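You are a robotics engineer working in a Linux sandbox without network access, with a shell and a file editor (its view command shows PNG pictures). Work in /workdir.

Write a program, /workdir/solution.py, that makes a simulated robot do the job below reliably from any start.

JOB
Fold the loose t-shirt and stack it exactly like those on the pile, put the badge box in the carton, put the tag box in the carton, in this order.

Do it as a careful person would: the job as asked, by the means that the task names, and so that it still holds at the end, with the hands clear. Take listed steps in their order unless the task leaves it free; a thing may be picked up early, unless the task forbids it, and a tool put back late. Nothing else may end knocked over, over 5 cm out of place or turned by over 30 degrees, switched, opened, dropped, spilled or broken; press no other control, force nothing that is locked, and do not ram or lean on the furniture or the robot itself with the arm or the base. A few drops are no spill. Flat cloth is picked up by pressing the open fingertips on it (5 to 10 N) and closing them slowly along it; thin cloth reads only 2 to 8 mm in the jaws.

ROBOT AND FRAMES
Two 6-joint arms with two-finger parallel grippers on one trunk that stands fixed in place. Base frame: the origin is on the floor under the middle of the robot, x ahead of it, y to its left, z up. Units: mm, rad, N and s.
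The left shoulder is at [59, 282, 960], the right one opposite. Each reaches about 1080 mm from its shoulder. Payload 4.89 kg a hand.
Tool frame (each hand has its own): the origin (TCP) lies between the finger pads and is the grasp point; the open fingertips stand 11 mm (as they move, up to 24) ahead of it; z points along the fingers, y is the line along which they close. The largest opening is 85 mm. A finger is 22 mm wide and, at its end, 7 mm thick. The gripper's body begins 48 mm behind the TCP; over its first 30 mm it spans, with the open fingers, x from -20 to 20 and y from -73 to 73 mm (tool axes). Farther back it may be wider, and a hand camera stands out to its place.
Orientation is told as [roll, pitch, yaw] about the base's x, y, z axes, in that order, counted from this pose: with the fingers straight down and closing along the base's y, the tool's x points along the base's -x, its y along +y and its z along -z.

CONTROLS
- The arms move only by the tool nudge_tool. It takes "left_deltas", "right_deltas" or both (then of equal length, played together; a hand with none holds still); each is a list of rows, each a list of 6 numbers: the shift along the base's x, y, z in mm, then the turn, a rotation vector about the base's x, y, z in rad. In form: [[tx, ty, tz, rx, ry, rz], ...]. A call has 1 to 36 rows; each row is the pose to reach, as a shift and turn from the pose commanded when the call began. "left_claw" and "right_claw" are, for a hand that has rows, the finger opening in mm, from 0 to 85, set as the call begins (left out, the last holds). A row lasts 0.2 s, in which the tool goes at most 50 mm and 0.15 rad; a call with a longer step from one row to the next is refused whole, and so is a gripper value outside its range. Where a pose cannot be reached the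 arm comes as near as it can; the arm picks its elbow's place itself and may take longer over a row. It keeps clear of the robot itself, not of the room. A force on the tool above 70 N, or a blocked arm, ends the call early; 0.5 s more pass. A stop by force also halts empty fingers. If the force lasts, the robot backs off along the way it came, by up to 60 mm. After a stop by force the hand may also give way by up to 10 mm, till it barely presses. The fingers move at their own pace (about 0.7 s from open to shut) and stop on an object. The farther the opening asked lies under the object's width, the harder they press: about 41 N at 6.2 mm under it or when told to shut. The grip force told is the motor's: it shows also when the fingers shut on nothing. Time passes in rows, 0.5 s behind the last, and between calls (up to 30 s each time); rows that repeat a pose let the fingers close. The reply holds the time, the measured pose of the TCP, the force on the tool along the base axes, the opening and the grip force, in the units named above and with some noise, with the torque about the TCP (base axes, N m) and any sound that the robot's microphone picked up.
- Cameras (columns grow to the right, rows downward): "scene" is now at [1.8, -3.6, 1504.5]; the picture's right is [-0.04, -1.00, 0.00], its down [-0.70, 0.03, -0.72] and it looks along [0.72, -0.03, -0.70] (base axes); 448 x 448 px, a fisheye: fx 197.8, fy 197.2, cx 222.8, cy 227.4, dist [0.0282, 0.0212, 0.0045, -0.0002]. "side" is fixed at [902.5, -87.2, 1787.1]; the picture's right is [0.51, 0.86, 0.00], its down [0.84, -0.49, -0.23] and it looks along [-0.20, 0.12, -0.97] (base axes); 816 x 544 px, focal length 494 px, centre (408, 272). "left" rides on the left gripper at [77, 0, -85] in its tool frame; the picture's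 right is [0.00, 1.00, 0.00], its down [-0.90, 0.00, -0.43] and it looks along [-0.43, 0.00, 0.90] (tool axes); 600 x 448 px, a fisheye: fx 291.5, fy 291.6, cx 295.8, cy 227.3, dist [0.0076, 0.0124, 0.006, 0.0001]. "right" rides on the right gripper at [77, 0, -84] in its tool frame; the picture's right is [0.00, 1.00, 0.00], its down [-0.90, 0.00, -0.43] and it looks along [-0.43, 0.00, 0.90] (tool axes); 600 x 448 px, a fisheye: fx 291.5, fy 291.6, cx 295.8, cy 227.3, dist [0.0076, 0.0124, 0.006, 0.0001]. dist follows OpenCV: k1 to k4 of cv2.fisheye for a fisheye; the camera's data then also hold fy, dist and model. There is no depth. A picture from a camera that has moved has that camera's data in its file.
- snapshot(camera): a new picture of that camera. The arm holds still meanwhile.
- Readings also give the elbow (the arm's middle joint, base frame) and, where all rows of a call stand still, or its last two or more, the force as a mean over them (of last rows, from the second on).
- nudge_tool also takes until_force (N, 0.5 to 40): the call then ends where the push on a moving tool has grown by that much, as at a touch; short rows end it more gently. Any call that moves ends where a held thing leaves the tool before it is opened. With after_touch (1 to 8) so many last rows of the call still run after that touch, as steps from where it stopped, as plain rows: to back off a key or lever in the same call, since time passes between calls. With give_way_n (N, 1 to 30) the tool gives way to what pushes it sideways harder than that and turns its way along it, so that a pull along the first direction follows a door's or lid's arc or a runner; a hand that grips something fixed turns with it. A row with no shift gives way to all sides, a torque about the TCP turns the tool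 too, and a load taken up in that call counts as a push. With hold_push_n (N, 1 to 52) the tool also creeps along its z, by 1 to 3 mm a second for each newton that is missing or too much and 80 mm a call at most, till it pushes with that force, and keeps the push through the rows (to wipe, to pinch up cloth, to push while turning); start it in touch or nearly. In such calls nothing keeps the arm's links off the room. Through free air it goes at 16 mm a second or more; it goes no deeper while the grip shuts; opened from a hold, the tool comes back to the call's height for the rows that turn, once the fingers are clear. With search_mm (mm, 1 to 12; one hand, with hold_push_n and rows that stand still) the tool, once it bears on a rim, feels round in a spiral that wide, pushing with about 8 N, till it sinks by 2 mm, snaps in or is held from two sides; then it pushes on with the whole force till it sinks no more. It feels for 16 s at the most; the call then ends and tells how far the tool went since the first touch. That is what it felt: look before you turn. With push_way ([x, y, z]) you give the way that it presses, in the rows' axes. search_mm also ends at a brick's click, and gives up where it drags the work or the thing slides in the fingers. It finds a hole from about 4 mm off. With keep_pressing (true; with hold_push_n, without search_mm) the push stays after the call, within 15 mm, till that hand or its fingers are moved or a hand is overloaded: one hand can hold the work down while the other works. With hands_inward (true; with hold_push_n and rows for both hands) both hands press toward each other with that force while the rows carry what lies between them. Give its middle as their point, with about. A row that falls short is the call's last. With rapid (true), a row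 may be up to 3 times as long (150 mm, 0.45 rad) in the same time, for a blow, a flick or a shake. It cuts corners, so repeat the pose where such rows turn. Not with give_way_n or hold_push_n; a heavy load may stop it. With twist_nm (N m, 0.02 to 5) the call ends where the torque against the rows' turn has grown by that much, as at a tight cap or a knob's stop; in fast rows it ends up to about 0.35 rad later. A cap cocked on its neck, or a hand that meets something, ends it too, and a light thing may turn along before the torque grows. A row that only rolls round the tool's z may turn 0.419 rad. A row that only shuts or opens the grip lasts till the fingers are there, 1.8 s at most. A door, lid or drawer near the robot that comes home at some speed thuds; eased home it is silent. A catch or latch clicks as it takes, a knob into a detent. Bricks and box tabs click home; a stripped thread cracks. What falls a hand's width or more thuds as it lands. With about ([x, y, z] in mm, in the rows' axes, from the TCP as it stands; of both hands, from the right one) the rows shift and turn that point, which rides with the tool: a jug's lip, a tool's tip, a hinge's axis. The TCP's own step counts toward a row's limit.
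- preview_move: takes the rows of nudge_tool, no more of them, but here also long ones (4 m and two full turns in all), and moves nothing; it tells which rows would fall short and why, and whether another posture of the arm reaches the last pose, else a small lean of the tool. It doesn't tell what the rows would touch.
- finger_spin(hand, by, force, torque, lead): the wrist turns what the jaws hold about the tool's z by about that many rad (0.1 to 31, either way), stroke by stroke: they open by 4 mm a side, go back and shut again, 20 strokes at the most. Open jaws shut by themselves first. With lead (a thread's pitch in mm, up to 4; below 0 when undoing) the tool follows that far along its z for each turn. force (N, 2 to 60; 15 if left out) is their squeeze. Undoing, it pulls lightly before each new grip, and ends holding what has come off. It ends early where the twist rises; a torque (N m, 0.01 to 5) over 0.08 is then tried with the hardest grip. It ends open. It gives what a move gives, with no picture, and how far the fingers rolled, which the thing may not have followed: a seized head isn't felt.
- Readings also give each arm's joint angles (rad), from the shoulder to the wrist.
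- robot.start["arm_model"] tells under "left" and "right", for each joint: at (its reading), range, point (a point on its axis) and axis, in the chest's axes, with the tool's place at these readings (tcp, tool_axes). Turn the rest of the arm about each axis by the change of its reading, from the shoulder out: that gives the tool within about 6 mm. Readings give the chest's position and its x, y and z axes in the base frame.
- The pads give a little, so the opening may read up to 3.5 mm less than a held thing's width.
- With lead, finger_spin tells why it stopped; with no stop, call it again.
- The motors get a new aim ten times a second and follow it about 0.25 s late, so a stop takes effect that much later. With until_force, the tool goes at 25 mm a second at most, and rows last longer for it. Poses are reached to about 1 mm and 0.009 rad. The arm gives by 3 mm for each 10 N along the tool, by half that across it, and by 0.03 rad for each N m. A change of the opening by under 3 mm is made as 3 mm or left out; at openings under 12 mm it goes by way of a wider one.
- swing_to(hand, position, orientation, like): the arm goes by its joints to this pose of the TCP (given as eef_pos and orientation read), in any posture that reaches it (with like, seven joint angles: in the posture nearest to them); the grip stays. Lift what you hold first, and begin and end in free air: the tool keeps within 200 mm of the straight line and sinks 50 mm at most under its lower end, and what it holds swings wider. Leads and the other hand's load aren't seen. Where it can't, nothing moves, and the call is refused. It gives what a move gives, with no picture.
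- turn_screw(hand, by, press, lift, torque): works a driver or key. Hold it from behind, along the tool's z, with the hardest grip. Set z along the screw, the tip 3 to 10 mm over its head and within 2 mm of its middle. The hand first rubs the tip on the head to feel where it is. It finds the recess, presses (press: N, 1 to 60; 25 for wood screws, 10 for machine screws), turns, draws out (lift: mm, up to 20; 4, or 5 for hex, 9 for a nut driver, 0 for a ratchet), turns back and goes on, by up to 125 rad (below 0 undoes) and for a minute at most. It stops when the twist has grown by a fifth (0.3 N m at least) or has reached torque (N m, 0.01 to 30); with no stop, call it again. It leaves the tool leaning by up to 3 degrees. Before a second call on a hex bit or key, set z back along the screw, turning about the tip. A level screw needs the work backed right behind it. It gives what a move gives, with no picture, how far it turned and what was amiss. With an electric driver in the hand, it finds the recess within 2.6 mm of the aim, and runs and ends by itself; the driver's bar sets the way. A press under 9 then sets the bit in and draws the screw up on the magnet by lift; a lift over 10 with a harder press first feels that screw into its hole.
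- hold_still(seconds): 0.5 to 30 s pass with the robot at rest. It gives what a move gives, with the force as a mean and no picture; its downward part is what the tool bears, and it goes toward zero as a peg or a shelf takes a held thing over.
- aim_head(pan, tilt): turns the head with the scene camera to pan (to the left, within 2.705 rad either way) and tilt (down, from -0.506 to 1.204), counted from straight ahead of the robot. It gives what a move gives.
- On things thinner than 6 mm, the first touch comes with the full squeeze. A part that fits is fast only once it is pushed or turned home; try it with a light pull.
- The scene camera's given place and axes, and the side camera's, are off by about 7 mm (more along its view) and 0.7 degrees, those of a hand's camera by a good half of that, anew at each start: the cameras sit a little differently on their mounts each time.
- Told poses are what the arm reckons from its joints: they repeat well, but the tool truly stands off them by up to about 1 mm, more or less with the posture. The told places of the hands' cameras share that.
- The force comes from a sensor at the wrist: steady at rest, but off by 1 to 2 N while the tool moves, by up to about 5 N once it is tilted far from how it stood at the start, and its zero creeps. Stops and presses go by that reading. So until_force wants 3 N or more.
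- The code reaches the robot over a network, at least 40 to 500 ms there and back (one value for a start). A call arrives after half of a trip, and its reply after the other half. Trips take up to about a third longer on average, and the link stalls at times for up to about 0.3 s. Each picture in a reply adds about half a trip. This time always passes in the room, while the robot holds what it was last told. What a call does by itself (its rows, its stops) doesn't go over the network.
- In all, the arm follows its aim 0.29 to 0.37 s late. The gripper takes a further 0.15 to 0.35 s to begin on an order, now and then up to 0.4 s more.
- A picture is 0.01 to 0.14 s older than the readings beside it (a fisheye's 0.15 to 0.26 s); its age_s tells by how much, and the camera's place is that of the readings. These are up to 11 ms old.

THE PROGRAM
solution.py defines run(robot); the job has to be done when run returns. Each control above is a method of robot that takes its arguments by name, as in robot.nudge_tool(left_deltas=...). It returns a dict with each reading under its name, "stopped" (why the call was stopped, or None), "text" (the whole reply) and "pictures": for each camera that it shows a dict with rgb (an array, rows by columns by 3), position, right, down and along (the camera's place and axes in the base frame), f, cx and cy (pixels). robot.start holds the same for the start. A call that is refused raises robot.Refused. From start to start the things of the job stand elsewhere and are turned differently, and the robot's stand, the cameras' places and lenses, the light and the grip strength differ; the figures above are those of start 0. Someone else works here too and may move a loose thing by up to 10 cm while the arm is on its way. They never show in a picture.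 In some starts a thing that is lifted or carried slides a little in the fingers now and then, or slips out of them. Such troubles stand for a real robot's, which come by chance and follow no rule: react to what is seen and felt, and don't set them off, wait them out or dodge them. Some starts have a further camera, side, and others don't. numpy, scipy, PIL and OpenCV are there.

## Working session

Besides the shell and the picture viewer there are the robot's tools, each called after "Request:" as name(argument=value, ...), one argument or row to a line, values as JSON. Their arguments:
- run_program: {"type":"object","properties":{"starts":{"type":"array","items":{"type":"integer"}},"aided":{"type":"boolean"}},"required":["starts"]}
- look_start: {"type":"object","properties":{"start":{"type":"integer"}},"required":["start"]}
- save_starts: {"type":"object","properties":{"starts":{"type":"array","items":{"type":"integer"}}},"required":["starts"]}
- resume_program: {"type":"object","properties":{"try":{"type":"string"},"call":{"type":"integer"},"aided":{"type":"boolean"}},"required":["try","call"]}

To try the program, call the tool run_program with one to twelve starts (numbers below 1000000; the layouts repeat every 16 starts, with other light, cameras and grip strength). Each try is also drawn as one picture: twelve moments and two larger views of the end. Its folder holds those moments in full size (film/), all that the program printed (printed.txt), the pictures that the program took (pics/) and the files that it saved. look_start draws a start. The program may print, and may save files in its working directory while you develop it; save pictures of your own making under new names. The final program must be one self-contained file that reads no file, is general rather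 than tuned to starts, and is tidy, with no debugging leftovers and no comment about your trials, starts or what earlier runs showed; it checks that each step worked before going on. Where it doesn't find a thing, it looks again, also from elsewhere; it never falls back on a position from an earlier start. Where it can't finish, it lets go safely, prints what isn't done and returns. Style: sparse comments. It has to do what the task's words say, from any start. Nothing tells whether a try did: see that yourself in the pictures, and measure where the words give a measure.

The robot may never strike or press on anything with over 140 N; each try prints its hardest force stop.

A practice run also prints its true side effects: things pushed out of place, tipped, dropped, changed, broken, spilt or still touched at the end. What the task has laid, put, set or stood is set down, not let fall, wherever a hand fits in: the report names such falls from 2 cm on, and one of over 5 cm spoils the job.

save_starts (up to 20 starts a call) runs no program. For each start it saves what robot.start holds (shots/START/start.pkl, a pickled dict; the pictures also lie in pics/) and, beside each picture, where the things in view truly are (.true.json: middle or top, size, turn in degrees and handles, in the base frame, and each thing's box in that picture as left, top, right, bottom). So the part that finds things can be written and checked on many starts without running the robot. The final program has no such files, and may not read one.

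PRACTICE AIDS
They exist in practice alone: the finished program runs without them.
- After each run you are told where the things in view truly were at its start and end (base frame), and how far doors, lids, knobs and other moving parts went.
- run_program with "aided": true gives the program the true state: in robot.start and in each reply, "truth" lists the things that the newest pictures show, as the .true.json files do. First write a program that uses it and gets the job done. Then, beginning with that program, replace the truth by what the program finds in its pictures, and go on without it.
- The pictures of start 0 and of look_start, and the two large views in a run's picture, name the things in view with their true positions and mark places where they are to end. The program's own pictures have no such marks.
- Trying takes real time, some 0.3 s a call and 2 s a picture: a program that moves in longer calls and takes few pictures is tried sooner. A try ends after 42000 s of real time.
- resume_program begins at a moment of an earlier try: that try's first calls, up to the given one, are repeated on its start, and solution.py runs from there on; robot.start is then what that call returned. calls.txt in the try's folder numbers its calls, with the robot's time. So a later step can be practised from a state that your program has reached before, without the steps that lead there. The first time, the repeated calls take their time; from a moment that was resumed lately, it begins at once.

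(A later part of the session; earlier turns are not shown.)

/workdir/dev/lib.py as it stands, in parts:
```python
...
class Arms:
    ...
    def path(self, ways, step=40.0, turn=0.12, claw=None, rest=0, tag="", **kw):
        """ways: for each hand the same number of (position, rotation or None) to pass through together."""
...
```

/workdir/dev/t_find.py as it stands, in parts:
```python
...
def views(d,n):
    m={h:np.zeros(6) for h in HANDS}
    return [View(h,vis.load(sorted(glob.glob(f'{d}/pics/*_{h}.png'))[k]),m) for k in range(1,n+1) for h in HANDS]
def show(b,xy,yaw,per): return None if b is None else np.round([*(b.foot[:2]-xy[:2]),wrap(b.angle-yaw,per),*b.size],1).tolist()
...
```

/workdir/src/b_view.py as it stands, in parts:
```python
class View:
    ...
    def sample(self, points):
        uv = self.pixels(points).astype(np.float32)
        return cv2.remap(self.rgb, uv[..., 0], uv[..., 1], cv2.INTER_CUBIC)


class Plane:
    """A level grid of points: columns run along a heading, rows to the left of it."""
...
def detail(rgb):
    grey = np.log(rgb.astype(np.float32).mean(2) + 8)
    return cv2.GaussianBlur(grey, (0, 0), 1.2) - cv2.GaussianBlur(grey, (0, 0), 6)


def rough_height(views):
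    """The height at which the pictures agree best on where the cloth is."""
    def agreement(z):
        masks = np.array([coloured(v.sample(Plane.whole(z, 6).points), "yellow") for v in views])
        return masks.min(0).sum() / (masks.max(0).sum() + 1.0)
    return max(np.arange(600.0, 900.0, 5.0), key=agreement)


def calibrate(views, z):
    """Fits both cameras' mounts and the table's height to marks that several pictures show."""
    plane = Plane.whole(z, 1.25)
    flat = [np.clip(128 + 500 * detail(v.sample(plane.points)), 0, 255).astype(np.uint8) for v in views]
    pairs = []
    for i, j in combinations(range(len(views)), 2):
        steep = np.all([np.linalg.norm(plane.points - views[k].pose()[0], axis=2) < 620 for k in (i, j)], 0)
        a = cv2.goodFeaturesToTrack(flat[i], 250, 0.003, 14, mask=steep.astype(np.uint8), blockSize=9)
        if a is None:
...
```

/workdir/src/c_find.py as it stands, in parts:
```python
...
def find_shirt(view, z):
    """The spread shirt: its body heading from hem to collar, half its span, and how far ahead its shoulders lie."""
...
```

```bash
cd /workdir && cat src/e_job.py; cat build.sh; ls dev; cat dev/log.py dev/watch.py dev/var.py dev/boxes_only.py
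```

```text
class Bench:
    """The hands, their cameras and what is known of the table."""

    LOOKOUTS = ({"left": ([700, 230, 1130], rot(0, 15)), "right": ([700, -60, 1130], rot(0, 15))},
                {"left": ([830, 500, 1060], rot(0, 5)), "right": ([830, -270, 1050], rot(0, 5))},
                {"left": ([800, 300, 1060], rot(-90)), "right": ([800, -100, 1060], rot(90))})
    PARKS = {"left": ([620, 480, 1050], rot()), "right": ([620, -380, 1050], rot())}

    def __init__(self, robot):
        self.robot, self.arms = robot, Arms(robot)
        self.mounts = {hand: np.zeros(6) for hand in HANDS}
        self.table, self.things = None, {}

    def look(self, hand):
        return View(hand, self.robot.snapshot(camera=hand)["pictures"][hand], self.mounts)

    def look_down(self, hand, point, height, yaw):
        """Looks at a point from about straight above."""
        position = np.array([*point[:2], self.table + height]) + 35 * heading(yaw)
        turn = rot(yaw, self.arms.least_tilt(hand, position, yaw, 0), 0)
        self.arms.move({hand: [(position, turn)]}, rest=2)
        return self.look(hand)

    def clear(self):
        self.arms.rise(900 if self.table is None else self.table + 170)

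    def park(self, *hands):
        self.arms.rise(self.table + 170, hands)
        self.arms.move({hand: [self.PARKS[hand]] for hand in hands}, claws=dict.fromkeys(hands, 85))

    def survey(self):
        self.clear()
        for poses in self.LOOKOUTS:
            self.arms.move({hand: [pose] for hand, pose in poses.items()}, rest=2)
            yield from (self.look(hand) for hand in HANDS)

    def search(self, name, finder, views=()):
        """Tries the given views, then looks over the whole table."""
        for view in chain(views, self.survey()):
            found = finder(view)
            if found is not None:
                return found
        raise Trouble(f"the {name} was not found")


def pinch(bench, grips, opening):
    """Presses open fingertips on the cloth and shuts them along it; gives the height of each touch."""
    arms = bench.arms
    for _ in range(3):
        arms.move({h: [(p + 85 * UP, r), (p + 38 * UP, r)] for h, (p, r) in grips.items()}, claws=dict.fromkeys(grips, opening))
        touched = [arms.touch_down(hand, 40) for hand in grips]
        heights = {hand: arms.pose(hand)[0][2] for hand in grips}
        if all(touched):
            arms.set_claws(dict.fromkeys(grips, 0), rows=2, hold_push_n=PINCH_FORCE)
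            if all(1.5 < arms.opening(hand) < 15 for hand in grips):
                return heights
            arms.set_claws(dict.fromkeys(grips, opening), hold_push_n=PINCH_FORCE)
    raise Trouble("the fingers did not get hold of the cloth")


def fold_sides(bench, views):
    """Lifts the shirt by one fold line and lays it down in a Z, so that both sides end up beneath its front."""
    arms = bench.arms
    sights = [s for s in (find_shirt(view, bench.table) for view in views[:2]) if s]
    sights = sights or [bench.search("loose t-shirt", lambda view: find_shirt(view, bench.table), views[2:])]
    bodies, spans, shoulders = zip(*sights)
    angle = bodies[0].angle + np.mean([wrap(b.angle - bodies[0].angle) for b in bodies])
    body = Block(np.mean([b.foot for b in bodies], 0), angle, np.mean([b.size for b in bodies], 0))
    along = {"left": np.mean(shoulders) - 25, "right": 25 - body.size[0] / 2}
    line = {"left": SHOULDER_FOLD * body.size[1], "right": HEM_FOLD * body.size[1]}
    hang = {"left": line["left"] + np.mean(spans) + 20, "right": line["left"] + np.mean(spans) + 5}
    low = arms.least_tilt("left", body.at(along["left"], line["left"], 85), angle, angle, 24)
    tilts = {"left": np.array([low + 4, low + 18, low + 18, low + 10, low + 2]), "right": np.zeros(5)}
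    heights = pinch(bench, {"left": (body.at(along["left"], line["left"]), rot(angle, low, angle)),
                            "right": (body.at(along["right"], line["right"]), rot(angle))}, 40)
    bench.table = body.foot[2] = heights["right"] - FINGERTIP - 1

    def ways(stations):
        return {h: [(body.at(along[h] - 4, across, up), rot(angle, tilts[h][k], angle)) for across, up, k in stations(line[h], hang[h])]
                for h in HANDS}

    arms.move(ways(lambda d, top: [(d, 100, 0), (0.5 * d + 42, top, 1), (10 - d, 2 * d + 30, 2), (-d, 2 * d + 25, 2)]), step=28)
    arms.move(ways(lambda d, top: [(4, d + 30, 3), (d - 4, 36, 4)]), step=20)
    arms.move(ways(lambda d, top: [(d - 4, 36, 4)] * 2 + [(d + 19, 48, 4), (d + 29, 100, 4)]), step=15, claws=dict.fromkeys(HANDS, 20))
    return body


def measure_pile(bench, middle):
    """Looks twice from above, for the height and the outline, and again if the pile was not in the middle."""
    for _ in range(3):
        views = [bench.look_down("left", middle + [back, 0, 0], 290, -90) for back in (-130, 0)]
        pile = find_folded(views[1], middle, bench.table, top_height(views, middle, bench.table))
        if pile is None or np.linalg.norm((pile.foot - middle)[:2]) < 35:
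            return pile
        middle = pile.foot
    return None


def stack(bench, body, views):
    """Pinches up the middle of the strip, so that it hangs in half, and lays it on the pile with the collar on top."""
    arms = bench.arms
    arms.move({"left": [(body.at(-30, 12, 255), rot(body.angle - 90))], "right": [Bench.PARKS["right"]]}, claws=dict.fromkeys(HANDS, 85), rest=2)
    strip = (square_up(bench.look("left"), body.at(0, 12, 6), body.angle, 300, (0.1, 0.8)) or [None])[0]
    if strip is None or not 0.4 < strip.size[1] / body.size[1] < 0.62 or abs(strip.size[0] - body.size[0]) > 60:
        raise Trouble("the sides did not fold under")
    for earlier in (views, ()):
        pile = measure_pile(bench, bench.search("pile", lambda view: spot_cloth(view, bench.table + 25, strip), earlier))
        if pile is not None:
            break
    if pile is None or abs(pile.angle) > 60:
        raise Trouble("the pile's outline is unclear or turned out of reach")
    strip.foot[2] = bench.table
    grip = strip.at(-HALF_FOLD_BIAS, PINCH_ASIDE), rot(strip.angle - 90)
    hang, top = strip.size[0] / 2 + HALF_FOLD_BIAS + 14, pile.size[2] + 10
    first, last = pile.at(pile.size[0] / 2 + 17, 4, top + hang), pile.at(RIDGE - pile.size[0] / 2, 2, top + 30)
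    yaw = pile.angle - 90
    tilt = arms.least_tilt("left", first, yaw, pile.angle)
    arms.move({"left": [(grip[0] + 200 * UP, grip[1])]})
    pinch(bench, {"left": grip}, MIDDLE_OPENING)
    arms.move({"left": [(grip[0] + (top + hang + 5) * UP, None)]}, step=30, rest=1)
    arms.move({"left": [(first, rot(yaw, tilt, pile.angle))]}, step=35, rest=2)
    if arms.opening("left") < 1.5:
        raise Trouble("the shirt slipped from the fingers")
    first = first - 22 * UP - 6 * pile.u
    way = [(first + f * (last - first), rot(yaw, tilt + (50 - tilt) * f ** 2, pile.angle)) for f in np.linspace(0, 1, 17)]
    arms.move({"left": way}, step=40)
    arms.move({"left": [(last + back * pile.u + up * UP, None) for back, up in ((0, 0), (0, 0), (-30, 15), (-50, 70), (-50, 150))]},
              step=20, claws={"left": 25})
    return pile


def check_stack(bench, pile):
    """Gives what is amiss with the new top of the pile, if anything."""
    bench.arms.set_claws({"left": 85})
    new = measure_pile(bench, pile.foot)
    if new is None or new.size[2] < pile.size[2] + 10:
        raise Trouble("the shirt does not lie on the pile")
    bench.things["pile"] = Block(new.foot, new.angle, new.size + 10)
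    edges = np.abs(pile.local(new.foot)[:2]) + np.abs(new.size - pile.size)[:2] / 2
    if edges.max() > 25 or abs(wrap(new.angle - pile.angle)) > 12:
        return "the folded shirt is not square with the pile"
    return None


def hand_hull(position, turn, opening):
    """Points on the fingers, the gripper's body and the camera."""
    half = opening / 2
    profile = np.linspace([half + 7, 20], [half + 12, -8], 4).tolist() + np.linspace([half + 22, -22], [73, -50], 3).tolist() + [[73, -78]]
    points = [(x, side * y, z) for y, z in profile for x in (-13, 0, 13) for side in (-1, 1)]
    return position + turn.apply(points + list(product((55, 77, 99), (-22, 0, 22), (-65,))))


def walls(carton):
    length, width, height = carton.size
    return [Block(carton.at(s * (length - CARTON_WALL) / 2), carton.angle, [CARTON_WALL, width, height]) for s in (-1, 1)] + \
           [Block(carton.at(0, s * (width - CARTON_WALL) / 2), carton.angle, [length, CARTON_WALL, height]) for s in (-1, 1)]


def inside(box, carton):
    return np.all(np.abs(carton.local(box.corners())[:, :2]) < carton.size[:2] / 2 + 4)


class Grip:
    """A hold on a box from above, across its width, leant about the line along which the fingers close."""

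    def __init__(self, hand, box, quarter, tilt):
        self.hand, self.quarter, self.tilt = hand, quarter, tilt
        self.yaw = wrap(box.angle + 90 * quarter)
        self.size = box.size[[1, 0, 2]] if quarter % 2 else box.size
        self.offset = np.array([0.0, 0.0, max(FINGERTIP + 5, box.size[2] - 4)])

    def pose(self, foot, yaw, up=0.0):
        return Block(foot, yaw, self.size).at(*self.offset) + up * UP, rot(yaw, self.tilt, yaw)


class Packer:
    """Puts boxes in the carton; what only the left hand reaches is first brought to a free spot for the right."""

    def __init__(self, bench, relay):
        self.bench, self.arms, self.things, self.relay = bench, bench.arms, bench.things, relay
        self.carton = None

    def obstacles(self, name):
        return walls(self.carton) + [block for other, block in self.things.items() if other != name]

    def room(self, name, grip, foot, yaw, extra):
        """The clearance of hand and box at a place; None where the arm does not get there."""
        poses = [grip.pose(foot, yaw, up) for up in (0, HOVER)]
        if abs(yaw) > 130 or not all(self.arms.reaches(grip.hand, *pose) for pose in poses):
            return None
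        points = hand_hull(*poses[0], grip.size[1] + extra)
        return min(block.gap(points) for block in self.obstacles(name))

    def slot(self, name, grip):
        """The best place in the carton for this hold: merit, foot and yaw. The first box leaves the near end free."""
        carton, options = self.carton, []
        others = [box for other, box in self.things.items() if other in BOXES and other != name and inside(box, carton)]
        others = others or [Block(carton.at(-50), carton.angle, [70, carton.size[1], 20])]
        for along, across, quarter in product(range(-54, 55, 6), (0, -15, 15), (0, -1, 1)):
            foot, yaw = carton.at(along, across, CARTON_WALL), carton.angle + 90 * quarter
            room = self.room(name, grip, foot, yaw, 16)
            if room is not None and np.all(np.abs([along, across]) < carton.size[:2] / 2 - 30):
                corners = Block(foot, yaw, grip.size).corners()
                points = (corners[:, None] + corners[None]).reshape(-1, 3) / 2
                room = min(room + 4, 22, *(block.gap(points) for block in walls(carton) + others))
                if room > 6:
                    options.append((room - 0.05 * abs(across) - 0.03 * abs(yaw), foot, yaw))
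        return max(options, key=lambda option: option[0], default=None)

    def spot(self, name, grip):
        """A place on the bare table from where the right hand can take the box."""
        for yaw, shift in product((0, -45, 45, -90, 90), (0, 70, -70)):
            foot = self.relay + [0, shift, 0]
            if (self.room(name, grip, foot, yaw, 24) or 0) > 20:
                return 20.0, foot, yaw
        return None

    def choose(self, name, box):
        """The hold with the most room round it, and where that hand takes the box."""
        plans = [("right", self.slot), ("left", self.spot), ("right", self.spot)]
        for hand, target in plans if box.foot[1] < 180 else plans[1:2]:
            options = []
            for quarter, tilt in product(range(4), (0, 12, 24, 34)):
                grip = Grip(hand, box, quarter, tilt)
                room = self.room(name, grip, box.foot, grip.yaw, 24)
                place = target(name, grip) if room is not None and room > 2 else None
                if place:
                    options.append((min(room, 20) + place[0] - 0.15 * tilt - 0.03 * abs(grip.yaw), grip))
            if options:
                return max(options, key=lambda option: option[0])[1], target
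        raise Trouble(f"the {name} or the carton is out of reach")

    def locate(self, name, views=()):
        self.things[name] = self.bench.search(name, lambda view: find_box(view, BOXES[name], self.bench.table), views)
        return self.things[name]

    def locate_carton(self):
        """Looks at the carton from above; gives that view."""
        bench = self.bench
        for _ in range(3):
            if self.carton is None:
                self.carton = bench.search("carton", lambda view: find_carton(view, bench.table))
                bench.park("left")
            bench.arms.rise(bench.table + 170, ["right"])
            view = bench.look_down("right", self.carton.foot, 220, 0)
            self.carton = find_carton(view, bench.table)
            if self.carton is not None:
                return view
        raise Trouble("the carton was not found")

    def take(self, name, grip):
        """Comes down on the box, looking again on the way, and grips it lightly; False if it is not there."""
        arms, hand, box = self.arms, grip.hand, self.things[name]
        opening = min(85, grip.size[1] + 24)
        position, turn = grip.pose(box.foot, grip.yaw, HOVER)
        arms.rise(position[2] - 20, [hand])
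        for up in (HOVER, box.size[2] + 8):
            if not arms.follow({hand: [grip.pose(box.foot, grip.yaw, up)]}, claws={hand: opening}, rest=2):
                return False
            seen = find_box(self.bench.look(hand), BOXES[name], self.bench.table)
            if seen is None:
                return False
            turned = wrap(seen.angle - box.angle, 180)
            moved = np.linalg.norm(seen.foot - box.foot) > 15 or abs(turned) > 15 or seen.size[2] != box.size[2]
            self.things[name] = box = seen
            if moved:
                return False
            grip.yaw += turned
        arms.move({hand: [grip.pose(box.foot, grip.yaw, up)]})
        if arms.touch_down(hand, up):
            return False
        for under in (4, 7):
            arms.set_claws({hand: grip.size[1] - under}, rows=2)
            if arms.squeezes(hand):
                return abs(arms.opening(hand) - grip.size[1]) < 7
        return False

    def bring(self, name, grip, target):
        """Carries the box low over what is in the way and sets it down; False if it was lost on the way."""
        arms, table, hand = self.arms, self.bench.table, grip.hand
        start = self.things[name].foot
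        for attempt in range(6):
            place = target(name, grip) if attempt < 4 else None
            if place is None:
                target, place = self.spot, self.spot(name, grip)
            if place is None:
                break
            _, foot, yaw = place
            track, start = np.linspace(start, foot, 30) + 10 * UP, foot
            up = table + 20 - foot[2] + max((b.size[2] for b in self.obstacles(name) if b.gap(track) < 70), default=0)
            position, turn = grip.pose(foot, yaw, up)
            lift = arms.shifted(hand, max(0, position[2] - arms.aim[hand][0][2]) * UP)
            arrived = arms.follow({hand: [lift, (position, turn)]}, step=30, rest=2)
            if not arms.squeezes(hand):
                return False
            if not arrived or target == self.slot and not self.lined_up(name, grip, Block(foot + up * UP, yaw, grip.size)):
                continue
            arms.touch_down(hand, up + 8, 3.5)
            if not arms.squeezes(hand) or arms.pose(hand)[0][2] < position[2] - up + 16:
                return arms.squeezes(hand)
            arms.rise(position[2], [hand])
        raise Trouble(f"no way was found to set the {name} down")

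    def lined_up(self, name, grip, held):
        """Looks whether the carton, and the box in the fingers, are still where they were taken to be."""
        bench, before = self.bench, self.carton
        view = bench.look(grip.hand)
        box = find_box(view, BOXES[name], held.foot[2])
        slid = 0.0 if box is None else held.local(box.foot)[0]
        carton = find_carton(view, bench.table)
        if carton is not None and np.linalg.norm(carton.foot - before.foot) < 10 and abs(slid) < 8:
            return True
        if abs(slid) >= 8:
            grip.offset[0] -= slid
        for shift in ([0, 0, 80], [-40, 130, 80], [-40, -90, 110]):
            self.arms.follow({grip.hand: [grip.pose(held.foot + shift, held.angle)]}, step=30, rest=2)
            view = bench.look(grip.hand)
            self.carton = find_carton(view, bench.table)
            if self.carton is not None:
                self.note_boxes(view, name)
                return np.linalg.norm(self.carton.foot - before.foot) < 10 and abs(slid) < 8 and self.arms.follow(
                    {grip.hand: [grip.pose(held.foot, held.angle)]}, step=30)
        raise Trouble("the carton was lost from sight")

    def note_boxes(self, view, but):
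        for name in set(BOXES) - {but}:
            box = find_box(view, BOXES[name], self.bench.table)
            if box is not None:
                self.things[name] = box

    def let_go(self, grip):
        hand = grip.hand
        self.arms.set_claws({hand: min(85, max(self.arms.opening(hand), grip.size[1]) + 16)}, rows=2)
        self.arms.rise(self.bench.table + HOVER + 30, [hand])

    def pack(self, name):
        views = [self.locate_carton()]
        self.note_boxes(views[0], name)
        for _ in range(12):
            box = self.locate(name, views)
            if inside(box, self.carton):
                if inside(self.locate(name, [self.locate_carton()]), self.carton):
                    return
                box = self.things[name]
            grip, target = self.choose(name, box)
            self.bench.park(HANDS[grip.hand == "left"])
            if self.take(name, grip):
                self.bring(name, grip, target)
            self.let_go(grip)
            self.arms.set_claws({grip.hand: 85})
            views = [self.bench.look(grip.hand)]
        raise Trouble(f"the {name} could not be put in the carton")


def let_go_safely(bench):
    """Sets down whatever is still held, opens the fingers and lifts the hands clear."""
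    arms = bench.arms
    for hand in HANDS:
        if arms.squeezes(hand) and arms.opening(hand) > 1.5 and bench.table is not None:
            arms.touch_down(hand, max(5, arms.pose(hand)[0][2] - bench.table - FINGERTIP))
        arms.set_claws({hand: min(85, arms.opening(hand) + 20)}, rows=2)
    bench.clear()


def run(robot):
    bench = Bench(robot)
    steps = ["fold and stack the t-shirt"] + [f"put the {name} in the carton" for name in BOXES]
    try:
        views = list(bench.survey())
        bench.table = calibrate(views, rough_height(views[:2]))
        body = fold_sides(bench, views)
        flaw = check_stack(bench, stack(bench, body, views))
        if flaw:
            print(flaw)
        steps.pop(0)
        packer = Packer(bench, body.at(-110, -50))
        for name in BOXES:
            packer.pack(name)
            steps.pop(0)
        bench.park(*HANDS)
    except (Trouble, robot.Refused) as trouble:
        print(f"stopped: {trouble}; not done: {', '.join(steps) or 'parking the hands'}")
        let_go_safely(bench)
#!/bin/bash
# build.sh [dev patches...]
cd /workdir; cat src/*.py > solution.py
for p in "$@"; do cat dev/$p.py >> solution.py; done
python -m py_compile solution.py
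boxes_only.py
dry.py
dry2.py
e1.py
e2.py
e3.py
e4.py
e5.py
e6.py
e7.py
lib.py
log.py
reach.py
t_cal.py
t_find.py
t_show.py
var.py
watch.py
which.py


# ---- dev only
import time, sys
T0 = time.time()
def note(*a):
    with open("log.txt", "a") as f:
        print(*a, file=f)
Block.__repr__ = lambda b: f"B({np.round(b.foot, 1).tolist()},{b.angle:.1f},{np.round(b.size, 1).tolist()})"
Grip.__repr__ = lambda g: f"G({g.hand},q{g.quarter},t{g.tilt},yaw{g.yaw:.0f},w{g.size[1]})"
_play = Arms.play
def play(self, rows, claws=None, **o):
    ok = _play(self, rows, claws, **o); r = self.last
    f = sys._getframe(1)
    while f.f_code.co_name in ("follow", "move", "<genexpr>"): f = f.f_back
    note(f"[{r['time_s']:6.1f} {time.time() - T0:5.0f}] {f.f_code.co_name[:10]:10s}", *(f"{h[0]}:{np.round(self.pose(h)[0], 1).tolist()} F{r[h + '_contact_force']} o{r[h + '_opening']} g{r[h + '_gripper_force']}" for h in rows), "" if ok else "!", (r["stopped"] or "")[:110])
    return ok
Arms.play = play
def traced(name, fn):
    def g(*a, **k):
        out = fn(*a, **k)
        o = out[0] if name in ("square_up", "choose") and out else out
        note("   >", name, o)
        return out
    return g
for n in ("calibrate", "find_shirt", "find_folded", "find_box", "find_carton", "spot_cloth", "square_up", "check_stack"):
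    globals()[n] = traced(n, globals()[n])
for n in ("choose", "take", "bring"):
    setattr(Packer, n, traced(n, getattr(Packer, n)))


_stack, _check, _play2 = stack, check_stack, Arms.play
def stack(bench, body, views):
    park = Bench.PARKS["right"]
    Bench.PARKS["right"] = ([560, -170, 900], rot(55, 65, 55))
    def play(self, rows, claws=None, **o):
        ok = _play2(self, rows, claws, **o)
        if self.opening("left") < 15 and self.pose("left")[0][2] > 1000 and self.pose("left")[0][1] < 200:
            keep("hang", bench.look("right"))
        return ok
    Arms.play = play
    try:
        return _stack(bench, body, views)
    finally:
        Arms.play = _play2; Bench.PARKS["right"] = park
def keep(name, view):
    import pickle
    o, a = view.pose()
    pickle.dump({**view.picture, "position": o, "right": a[0], "down": a[1], "along": a[2]}, open(name + ".pkl", "wb"))
_look = Bench.look
def look(self, hand):
    v = _look(self, hand)
    f = sys._getframe(1); names = []
    while f: names.append(f.f_code.co_name); f = f.f_back
    if names[0] == "stack" and hand == "left": keep("strip", v)
    if "measure_pile" in names: keep("top" if "check_stack" in names else "pile", v)
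    return v
Bench.look = look
def check_stack(bench, pile):
    try:
        return _check(bench, pile)
    finally:
        bench.arms.move({"right": [([720, 150, 850], rot(70, 60, 70))]}, rest=1)
        keep("flank", bench.look("right"))
        note([t for t in bench.robot.snapshot(camera="left").get("truth", []) if t["name"] == "yellow t-shirt"])
        bench.park("right")


SIG = {0: [620, 280, 1059], 1: [663, 256, 1071], 2: [681, 332, 988], 3: [691, 224, 986], 4: [580, 254, 1039], 5: [654, 220, 1072], 6: [698, 366, 1045], 7: [577, 231, 1075], 8: [721, 357, 993], 9: [519, 212, 980], 10: [623, 337, 1002], 11: [667, 281, 1032], 12: [574, 232, 1022], 13: [385, 618, 993], 14: [527, 191, 1034], 15: [623, 210, 1039]}


def run(robot):
    bench = Bench(robot)
    try:
        views = list(bench.survey())
        bench.table = calibrate(views, rough_height(views[:2]))
        bench.table = 745.0
        m = bench.search("pile", lambda v: spot_cloth(v, 770, Block([830, 98, 745], 0, [450, 400, 5])), views[2:3])
        bench.things["pile"] = Block([*m[:2], 745], 0, [240, 200, 90])
        packer = Packer(bench, np.array([700, -170, 745.0]))
        packer.pack("badge box")
        packer.relay = np.array([690, -150, 745.0])
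        packer.pack("tag box")
        bench.park(*HANDS)
    except (Trouble, robot.Refused) as trouble:
        print("stopped", trouble)
        let_go_safely(bench)
```

```bash
cd /workdir && cat dev/t_cal.py; echo ------; cat dev/t_find.py; echo -----; cat res2.py; ls runs; nproc
```

```text
import sys,glob,time; sys.path.insert(0,'/workdir')
exec(open('src/a_head.py').read()+open('src/b_view.py').read())
import vis
def views(d,n=3):
    mounts={h:np.zeros(6) for h in HANDS}
    out=[]
    for k in range(1,n+1):
        for h in HANDS:
            out.append(View(h,vis.load(sorted(glob.glob(f'{d}/pics/*_{h}.png'))[k]),mounts))
    return out
def hem(v,z):
    pl=Plane([700,98.5,z],260,420,0.5); m=coloured(v.sample(pl.points),'shirt')
    c=pl.place(blobs(m)[0])
    mid=c[(c[:,0]>640)&(c[:,0]<800)]; l=np.median(mid[mid[:,1]>98,1]); r=np.median(mid[mid[:,1]<98,1])
    return round((l+r)/2-98.5,1), round(l-r,1), round(np.median(c[(abs(c[:,1]-98)<120)&(c[:,0]<700),0])-610,1)
if __name__=='__main__':
  for d in sorted(glob.glob('runs/008_start*')):
    V=views(d); t=time.time(); z0=rough_height(V[:2]); t1=time.time()
    before=[hem(V[i],747) for i in (0,1,4,5)]
    z=calibrate(V,z0)
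    print(d,z0,round(z,1),'t',round(t1-t,1),round(time.time()-t1,1),*[np.round(m*[1,1,1,57,57,57],1) for m in V[0].mounts.values()])
    print('   ',np.array(before).tolist(),'\n   ',np.array([hem(V[i],z+1) for i in (0,1,4,5)]).tolist())
------
import sys,glob,json,time; sys.path.insert(0,'/workdir')
exec(''.join(open(f'src/{n}.py').read() for n in ('a_head','b_view','c_find')))
import vis
from res import PILES
def truth(k):
    T={}
    for f in glob.glob(f'shots/{k%16}/**/*.true.json',recursive=True):
        for t in json.load(open(f))['things']: T.setdefault(t['name'],t)
    return T
def views(d,n):
    m={h:np.zeros(6) for h in HANDS}
    return [View(h,vis.load(sorted(glob.glob(f'{d}/pics/*_{h}.png'))[k]),m) for k in range(1,n+1) for h in HANDS]
def show(b,xy,yaw,per): return None if b is None else np.round([*(b.foot[:2]-xy[:2]),wrap(b.angle-yaw,per),*b.size],1).tolist()
if __name__=='__main__':
  for d in sorted(glob.glob(sys.argv[1])):
    k=int(d.split('start')[1]); T=truth(k); V=views(d,2 if '006' in d else 3); t=time.time()
    z=calibrate(V,rough_height(V[:2])); print(d,round(z,1))
    if 's' in sys.argv[2]:
      for v in V[:2]:
        f=find_shirt(v,z); print('  shirt',f and (show(f[0],np.array([836,98.5]),0,360),f[1:]))
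    if 'p' in sys.argv[2]:
      m=np.array([*PILES[k][:2],0.])+10; top=top_height([V[0],V[2]],m,z)
      print('  pile',top.round(),show(find_folded(V[2],m,z,top),np.array(PILES[k][:2]),PILES[k][2]+90,360))
    if 'b' in sys.argv[2]:
      for n,c in BOXES.items():
        print('  ',n,*[(lambda b:b and (show(b,np.array(T[n]['centre']),T[n]['yaw'],180)[:3],b.size[2].item()))(find_box(v,c,z)) for v in V])
    if 'c' in sys.argv[2]:
      c=T['order carton']
      print('   carton',*[(lambda b:b and (show(b,np.array(c['top']),c['yaw']+90,180)[:3],rim_contrast(v,b).sum().round(2).item()))(find_carton(v,z)) for v in V])
    print('   t',round(time.time()-t,1))
-----
# res2.py RUN : strip, final top view with the pile's true box, flank and hang view for each start
import sys,glob,pickle,os
from res import *
PILES[15]=(827,526,-71)
cols=[]
for d in sorted(glob.glob(f'runs/{sys.argv[1]}_start*'),key=lambda d:int(d.split('start')[1])):
    k=int(d.split('start')[1]); px,py,yaw=PILES[k%16]
    def get(n,f,shape):
        p=f'{d}/{n}.pkl'
        return f(pickle.load(open(p,'rb'))) if os.path.exists(p) else np.zeros((*shape,3),np.uint8)
    W=322
    a=get('top',lambda p:box(frame(p,(px,py),yaw+90,808),229,189),(368,W)); cv2.putText(a,str(k),(5,20),0,0.7,(255,255,255),2)
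    cols.append(np.vstack([get('strip',lambda p:frame(p,(830,110),0,752,L=480),(552,W)),a,get('flank',lambda p:around(p,(px,py,790),160,(W,170)),(170,W)),get('hang',lambda p:around(p,(812,110,920),160,(W,W)),(W,W))]))
save('/tmp/a.png',np.hstack(cols))
002_start0
003_start0
004_start0
005_start0
006_start1
006_start10
006_start12
006_start13
006_start14
006_start2
006_start3
006_start5
006_start6
006_start7
006_start8
006_start9
007_start0
007_start11
007_start13
007_start4
007_start5
007_start6
008_start1
008_start12
008_start14
008_start2
008_start7
008_start8
009_start16
009_start17
009_start18
009_start20
009_start21
009_start29
010_start32
010_start35
010_start36
010_start41
010_start42
010_start47
2
```

```bash
cd /workdir && cat > dev/t_cal2.py <<'EOF'
import sys,glob,time; sys.path.insert(0,'/workdir'); sys.path.insert(0,'/workdir/dev')
from t_find import *
ds=sorted(glob.glob('runs/008_start*')+glob.glob('runs/009_start*')+glob.glob('runs/010_start*'))
def sweep(V,pairs,pitch=3):
    zs=np.arange(650,850,4.); out=[]
    for z in zs:
        P=Plane([850,100,z],500,900,pitch).points
        D=[detail(v.sample(P)) for v in V]
        D=[d/np.sqrt(cv2.GaussianBlur(d*d,(0,0),8)+1e-5) for d in D]
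        out.append([np.mean(D[i]*D[j]) for i,j in pairs])
    return zs,np.array(out)
for d in ds:
    V=views(d,3); t=time.time()
    zs,o=sweep(V[:4],[(0,1),(0,2),(1,3)])
    print(d,zs[o.argmax(0)],o.max(0).round(2),zs[o.sum(1).argmax()],round(time.time()-t,1),rough_height(V[:2]))
EOF
python dev/t_cal2.py
```

```text
runs/008_start1 [754. 750. 746.] [0.45 0.31 0.36] 750.0 1.0 755.0
runs/008_start12 [754. 750. 742.] [0.5  0.32 0.35] 750.0 0.9 760.0
runs/008_start14 [754. 750. 746.] [0.53 0.29 0.33] 750.0 0.9 755.0
runs/008_start2 [742. 738. 746.] [0.5  0.26 0.35] 742.0 1.0 745.0
runs/008_start7 [758. 746. 754.] [0.26 0.29 0.35] 754.0 1.0 760.0
runs/008_start8 [750. 746. 746.] [0.53 0.31 0.34] 746.0 0.9 755.0
runs/009_start16 [746. 738. 746.] [0.33 0.33 0.34] 746.0 0.9 745.0
runs/009_start17 [738. 746. 750.] [0.35 0.29 0.34] 746.0 1.1 745.0
runs/009_start18 [742. 742. 738.] [0.56 0.27 0.34] 742.0 1.0 740.0
runs/009_start20 [762. 750. 746.] [0.43 0.25 0.33] 754.0 1.1 765.0
runs/009_start21 [742. 742. 750.] [0.38 0.29 0.35] 746.0 0.9 745.0
runs/009_start29 [738. 746. 750.] [0.51 0.29 0.3 ] 742.0 1.0 735.0
runs/010_start32 [758. 746. 746.] [0.59 0.34 0.35] 750.0 0.9 755.0
runs/010_start35 [750. 746. 750.] [0.49 0.31 0.35] 750.0 1.0 755.0
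runs/010_start36 [754. 750. 746.] [0.55 0.31 0.32] 750.0 0.9 755.0
runs/010_start41 [762. 750. 750.] [0.42 0.3  0.32] 754.0 1.0 765.0
runs/010_start42 [758. 746. 746.] [0.25 0.32 0.36] 750.0 1.0 765.0
runs/010_start47 [750. 750. 750.] [0.49 0.29 0.34] 750.0 1.0 755.0
```

```bash
cd /workdir && python - <<'EOF'
import re
s=open('src/b_view.py').read()
a=s.index('def rough_height'); b=s.index('def calibrate')
s=s[:a]+'''def rough_height(views):
    """The height at which the pictures agree best on what the table looks like."""
    def agreement(z):
        points = Plane([850, 100, z], 500, 900, 3).points
        marks = [detail(view.sample(points)) for view in views]
        marks = [m / np.sqrt(cv2.GaussianBlur(m * m, (0, 0), 8) + 1e-5) for m in marks]
        return sum(np.mean(a * b) for a, b in combinations(marks, 2))
    return max(np.arange(620.0, 880.0, 4.0), key=agreement)


'''+s[b:]
open('src/b_view.py','w').write(s)
EOF
cat > dev/t_cal2.py <<'EOF'
import sys,glob,time; sys.path.insert(0,'/workdir'); sys.path.insert(0,'/workdir/dev')
from t_find import *
ds=sorted(glob.glob('runs/008_start*')+glob.glob('runs/009_start*')+glob.glob('runs/010_start*'))
for d in ds:
    V=views(d,3); t=time.time()
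    zs=[rough_height(V[:4])]
    for _ in range(3): zs.append(calibrate(V,zs[-1]))
    S=[find_shirt(v,zs[-1]) for v in V[:2]]
    print(d,np.round(zs,1),round(time.time()-t,1),*[(show(f[0],np.array([836,98.5]),0,360)[:5],*map(int,f[1:])) for f in S if f])
EOF
python dev/t_cal2.py
```

```text
runs/008_start1 [752.  748.8 748.6 748.7] 5.6 ([-3.1, 0.9, 0.1, 444.0, 331.0], 257, 200) ([-2.7, -0.0, -0.1, 444.0, 330.0], 255, 199)
runs/008_start12 [748.  748.1 747.7 747.9] 4.9 ([-3.6, 0.6, 0.1, 445.0, 332.0], 257, 201) ([-3.0, -0.9, -0.1, 443.0, 331.0], 256, 200)
runs/008_start14 [752.  744.2 744.4 744.5] 4.8 ([-5.6, 1.2, 0.0, 443.0, 331.0], 256, 200) ([-5.5, 0.3, -0.2, 442.0, 331.0], 255, 198)
runs/008_start2 [740.  744.6 744.9 744.9] 4.9 ([-3.0, -0.4, -0.1, 443.0, 331.0], 256, 198) ([-4.0, -1.3, -0.1, 442.0, 331.0], 256, 200)
runs/008_start7 [752.  746.4 745.7 745.7] 5.0 ([-2.5, 0.2, 0.0, 444.0, 331.0], 257, 199) ([-2.9, -0.7, -0.2, 445.0, 331.0], 255, 199)
runs/008_start8 [748.  745.8 745.5 745.4] 5.1 ([-3.4, 1.5, -0.0, 445.0, 332.0], 257, 200) ([-4.0, 0.8, -0.4, 442.0, 330.0], 255, 200)
runs/009_start16 [744.  744.4 744.6 744.6] 4.9 ([-4.3, -0.8, -0.0, 443.0, 331.0], 255, 199) ([-4.2, -1.9, -0.2, 442.0, 329.0], 254, 199)
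runs/009_start17 [744.  747.9 748.7 748.7] 5.0 ([-2.8, -0.3, -0.0, 444.0, 331.0], 257, 199) ([-2.5, -1.9, -0.2, 446.0, 331.0], 256, 200)
runs/009_start18 [740.  743.8 743.6 743.9] 4.9 ([-2.5, 2.0, 0.1, 444.0, 331.0], 257, 199) ([-3.2, 0.2, -0.2, 444.0, 332.0], 255, 200)
runs/009_start20 [756.  748.5 748.7 748.7] 5.1 ([-3.8, 1.0, -0.0, 445.0, 331.0], 257, 200) ([-3.7, -1.0, -0.1, 444.0, 331.0], 256, 198)
runs/009_start21 [744.  747.8 748.  748.1] 4.9 ([-2.5, 1.2, -0.1, 443.0, 330.0], 256, 199) ([-3.0, -0.0, -0.1, 446.0, 333.0], 256, 200)
runs/009_start29 [744.  747.3 747.5 747.7] 5.0 ([-3.8, 0.1, -0.0, 444.0, 331.0], 257, 200) ([-3.7, -1.4, -0.0, 444.0, 331.0], 255, 199)
runs/010_start32 [752.  744.6 743.8 743.5] 5.1 ([-4.9, -0.5, 0.0, 443.0, 331.0], 256, 199) ([-4.5, -1.2, -0.4, 442.0, 331.0], 254, 199)
runs/010_start35 [748.  749.8 749.7 749.7] 5.4 ([-2.5, -0.5, -0.1, 444.0, 331.0], 257, 200) ([-3.4, -2.3, -0.3, 444.0, 331.0], 256, 200)
runs/010_start36 [752.  745.9 745.5 745.5] 5.3 ([-3.3, 2.1, -0.0, 444.0, 331.0], 257, 199) ([-4.1, 0.0, -0.1, 443.0, 330.0], 255, 198)
runs/010_start41 [756.  748.8 750.1 750.2] 5.2 ([-3.7, -0.7, 0.0, 444.0, 332.0], 257, 200) ([-6.5, 0.6, 0.1, 444.0, 329.0], 255, 199)
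runs/010_start42 [748.  750.1 750.2 750.2] 5.3 ([-3.8, 0.6, -0.2, 443.0, 331.0], 257, 199) ([-3.5, -1.1, -0.2, 444.0, 331.0], 255, 200)
runs/010_start47 [752.  752.  752.1 752.1] 5.1 ([-0.9, 0.7, -0.0, 446.0, 331.0], 257, 200) ([-1.3, -0.9, -0.1, 446.0, 331.0], 257, 200)
```

```bash
cd /workdir && head -40 runs/010_start42/log.txt; ls runs/010_start42; sed -n 1,60p runs/010_start42/calls.txt | cut -c1-300; echo; sed -n 1,32p runs/010_start47/log.txt
```

```text
[   2.2     5] survey     l:[699.8, 230.3, 1129.6] F[-0.1, -0.2, 0.0] o85.1 g0.1 r:[699.9, -60.1, 1129.6] F[-0.5, 0.2, -1.1] o85.1 g0.1  
[   5.8    15] survey     l:[830.4, 499.9, 1059.5] F[0.4, -0.1, 0.1] o85.1 g0.1 r:[830.1, -270.1, 1050.0] F[-0.1, 0.4, 0.0] o85.1 g0.2  
[  10.4    26] survey     l:[799.9, 300.3, 1060.2] F[0.2, 0.0, -0.3] o85.1 g0.0 r:[800.0, -100.1, 1059.7] F[-0.2, 0.1, -0.1] o85.1 g0.1  
   > calibrate 766.3911948112959
   > square_up B([825.9, 99.8, 766.4],-0.1,[419.0, 315.0, 0.0])
   > find_shirt (B([825.9, 99.8, 766.4],-0.1,[419.0, 315.0, 0.0]), np.int64(243), np.int64(188))
   > square_up B([821.5, 94.7, 766.4],0.1,[424.0, 317.0, 0.0])
   > find_shirt (B([821.5, 94.7, 766.4],0.1,[424.0, 317.0, 0.0]), np.int64(244), np.int64(191))
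[  17.1    45] pinch      l:[988.7, 183.0, 804.7] F[0.5, -0.2, 0.8] o40.3 g0.1 r:[637.5, 165.4, 804.5] F[-0.1, 0.7, -0.1] o40.3 g0.0  
[  19.7    74] touch_down l:[988.7, 183.3, 771.4] F[0.3, -0.3, 2.2] o40.3 g0.1 ! stopped in row 8 (left hand): the force on the tool changed by as much as was asked; the commanded pose now li
[  22.3   146] touch_down r:[637.5, 165.5, 771.1] F[-0.1, 0.0, 1.7] o40.3 g0.0 ! stopped in row 8 (right hand): the force on the tool changed by as much as was asked; the commanded pose now l
[  28.4   361] set_claws  l:[990.8, 183.4, 772.6] F[-1.2, 0.0, 7.9] o3.9 g41.2 r:[638.0, 166.3, 772.3] F[0.8, -0.2, 8.7] o3.6 g11.8  
[  31.7   485] fold_sides l:[984.0, 182.8, 1090.0] F[-1.5, -0.8, 0.0] o3.9 g41.7 r:[634.0, 171.8, 1059.2] F[1.2, 0.3, -0.1] o3.6 g11.6 ! 
[  33.0   527] touch_down l:[983.7, 182.7, 1084.6] F[-1.6, -0.7, 0.8] o3.9 g41.9 ! 
[  34.7   576] set_claws  l:[983.7, 182.8, 1084.5] F[0.4, -0.7, 0.8] o24.1 g0.1  
[  42.8   792] touch_down r:[633.4, 171.8, 880.1] F[-0.1, 0.2, 0.1] o3.6 g11.4  
[  47.4   968] touch_down r:[633.5, 171.6, 798.6] F[-0.6, 0.9, 3.0] o3.6 g11.1 ! stopped in row 19 (right hand): the force on the tool changed by as much as was asked; the commanded pose now 
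[  49.1  1036] set_claws  r:[633.4, 171.7, 798.3] F[-0.7, 1.1, 1.8] o23.5 g0.1  
[  50.6  1087] rise       r:[633.2, 171.4, 914.9] F[-0.1, 0.6, -0.3] o23.5 g0.0  
calls.txt
film
film.png
log.txt
pics
printed.txt
solution.py
1 2.2 s nudge_tool
2 2.5 s snapshot
3 2.9 s snapshot
4 5.8 s nudge_tool
5 6.1 s snapshot
6 6.5 s snapshot
7 10.4 s nudge_tool
8 10.8 s snapshot
9 11.2 s snapshot
10 17.1 s nudge_tool
11 19.7 s nudge_tool
12 22.3 s nudge_tool
13 28.4 s nudge_tool
14 31.7 s nudge_tool
15 33.0 s nudge_tool
16 34.7 s nudge_tool
17 42.8 s nudge_tool
18 47.4 s nudge_tool
19 49.1 s nudge_tool
20 50.6 s nudge_tool

[   2.2     5] survey     l:[699.8, 229.9, 1129.7] F[0.3, -0.5, 0.3] o85.2 g0.1 r:[700.2, -59.8, 1129.7] F[0.3, -0.1, 0.0] o85.2 g0.0  
[   5.8    16] survey     l:[829.9, 500.5, 1060.4] F[-0.1, -0.4, -0.2] o85.2 g0.0 r:[830.2, -269.5, 1049.5] F[0.1, -0.1, 0.2] o85.2 g0.1  
[  10.2    27] survey     l:[799.8, 299.8, 1060.1] F[0.2, 0.4, -0.3] o85.2 g0.0 r:[800.5, -99.4, 1060.3] F[-0.6, -0.9, 0.4] o85.2 g0.1  
   > calibrate 752.3840905712342
   > square_up B([835.1, 99.2, 752.4],-0.0,[446.0, 331.0, 0.0])
   > find_shirt (B([835.1, 99.2, 752.4],-0.0,[446.0, 331.0, 0.0]), np.int64(257), np.int64(200))
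   > square_up B([834.3, 97.5, 752.4],-0.1,[446.0, 331.0, 0.0])
   > find_shirt (B([834.3, 97.5, 752.4],-0.1,[446.0, 331.0, 0.0]), np.int64(257), np.int64(200))
[  16.9    46] pinch      l:[1009.7, 188.3, 791.1] F[0.1, -0.1, 0.3] o40.0 g0.0 r:[636.7, 170.1, 790.5] F[-0.8, 0.0, 1.1] o40.4 g0.1  
[  19.0    83] touch_down l:[1009.7, 188.3, 772.2] F[0.3, -0.4, 2.0] o40.0 g0.3 ! stopped in row 6 (left hand): the force on the tool changed by as much as was asked; the commanded pose now li
[  21.1   148] touch_down r:[636.8, 170.3, 770.2] F[0.2, 0.0, 2.2] o40.4 g0.6 ! stopped in row 7 (right hand): the force on the tool changed by as much as was asked; the commanded pose now l
[  27.2   411] set_claws  l:[1012.0, 187.9, 773.6] F[-1.0, 0.3, 9.0] o4.4 g8.2 r:[637.5, 170.4, 771.3] F[1.4, -0.9, 7.6] o3.6 g26.4  
[  32.7   633] fold_sides l:[1004.9, 8.9, 944.9] F[-0.7, -0.5, 0.4] o4.0 g8.4 r:[632.0, 27.2, 908.4] F[1.5, 0.3, 0.0] o3.6 g26.7  
[  36.3   735] fold_sides l:[1005.9, 184.3, 781.4] F[-0.1, -0.7, 0.6] o4.0 g8.1 r:[632.1, 165.7, 781.3] F[0.6, -0.3, 0.6] o3.6 g26.9  
[  39.6   809] fold_sides l:[1006.5, 217.0, 844.5] F[0.3, -0.1, -0.1] o20.0 g0.2 r:[632.4, 198.6, 844.8] F[-0.1, -0.4, 0.0] o19.6 g0.0  
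[  43.3   819] play       l:[805.0, 110.0, 1000.4] F[0.0, -0.2, -0.6] o84.8 g0.1 r:[559.7, -170.0, 900.4] F[-0.3, 0.8, 1.8] o85.2 g0.1  
   > square_up B([833.2, 106.6, 751.2],0.4,[443.0, 171.0, 0.0])
   > spot_cloth [823.99993896 530.         770.2       ]
[  47.0   829] play       l:[693.6, 495.2, 1035.5] F[0.0, -0.3, -0.3] o84.8 g0.0  
[  49.3   837] play       l:[824.0, 494.1, 1035.0] F[-0.2, -0.5, -0.5] o84.8 g0.1  
   > square_up B([827.1, 524.8, 777.2],19.8,[220.0, 177.0, 0.0])
   > find_folded B([827.1, 524.8, 745.2],19.8,[220.0, 177.0, 40.0])
[  53.0   848] play       l:[818.8, 106.9, 944.7] F[0.0, -0.1, -0.3] o84.8 g0.1  
[  54.9   854] play       l:[818.2, 107.8, 783.3] F[0.1, -0.1, -0.3] o84.8 g0.0  
[  57.2   910] play       l:[818.7, 108.0, 760.5] F[-0.7, -0.2, 1.9] o85.2 g1.2 ! stopped in row 7 (left hand): the force on the tool changed by as much as was asked; the commanded pose now li
[  61.1  1055] play       l:[819.4, 106.8, 773.0] F[-0.9, 0.4, 8.4] o7.2 g16.6  
[  64.2  1163] play       l:[817.8, 108.9, 1046.2] F[-0.1, -0.3, -1.4] o6.4 g15.2  
[  68.8  1287] play       l:[944.6, 571.8, 1045.4] F[0.7, -0.5, -0.6] o6.4 g14.6  
[  73.1  1392] play       l:[737.0, 494.5, 826.1] F[0.7, -0.6, 1.5] o6.0 g14.3  
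[  76.7  1426] play       l:[689.5, 477.8, 975.5] F[0.5, -0.8, 1.0] o25.2 g0.0  
[  79.4  1431] set_claws  l:[689.6, 477.8, 975.4] F[0.5, -0.9, 0.8] o85.2 g0.0  
[  82.1  1435] look_down  l:[696.8, 489.7, 1035.0] F[0.0, 0.1, -0.2] o85.2 g0.1  
```

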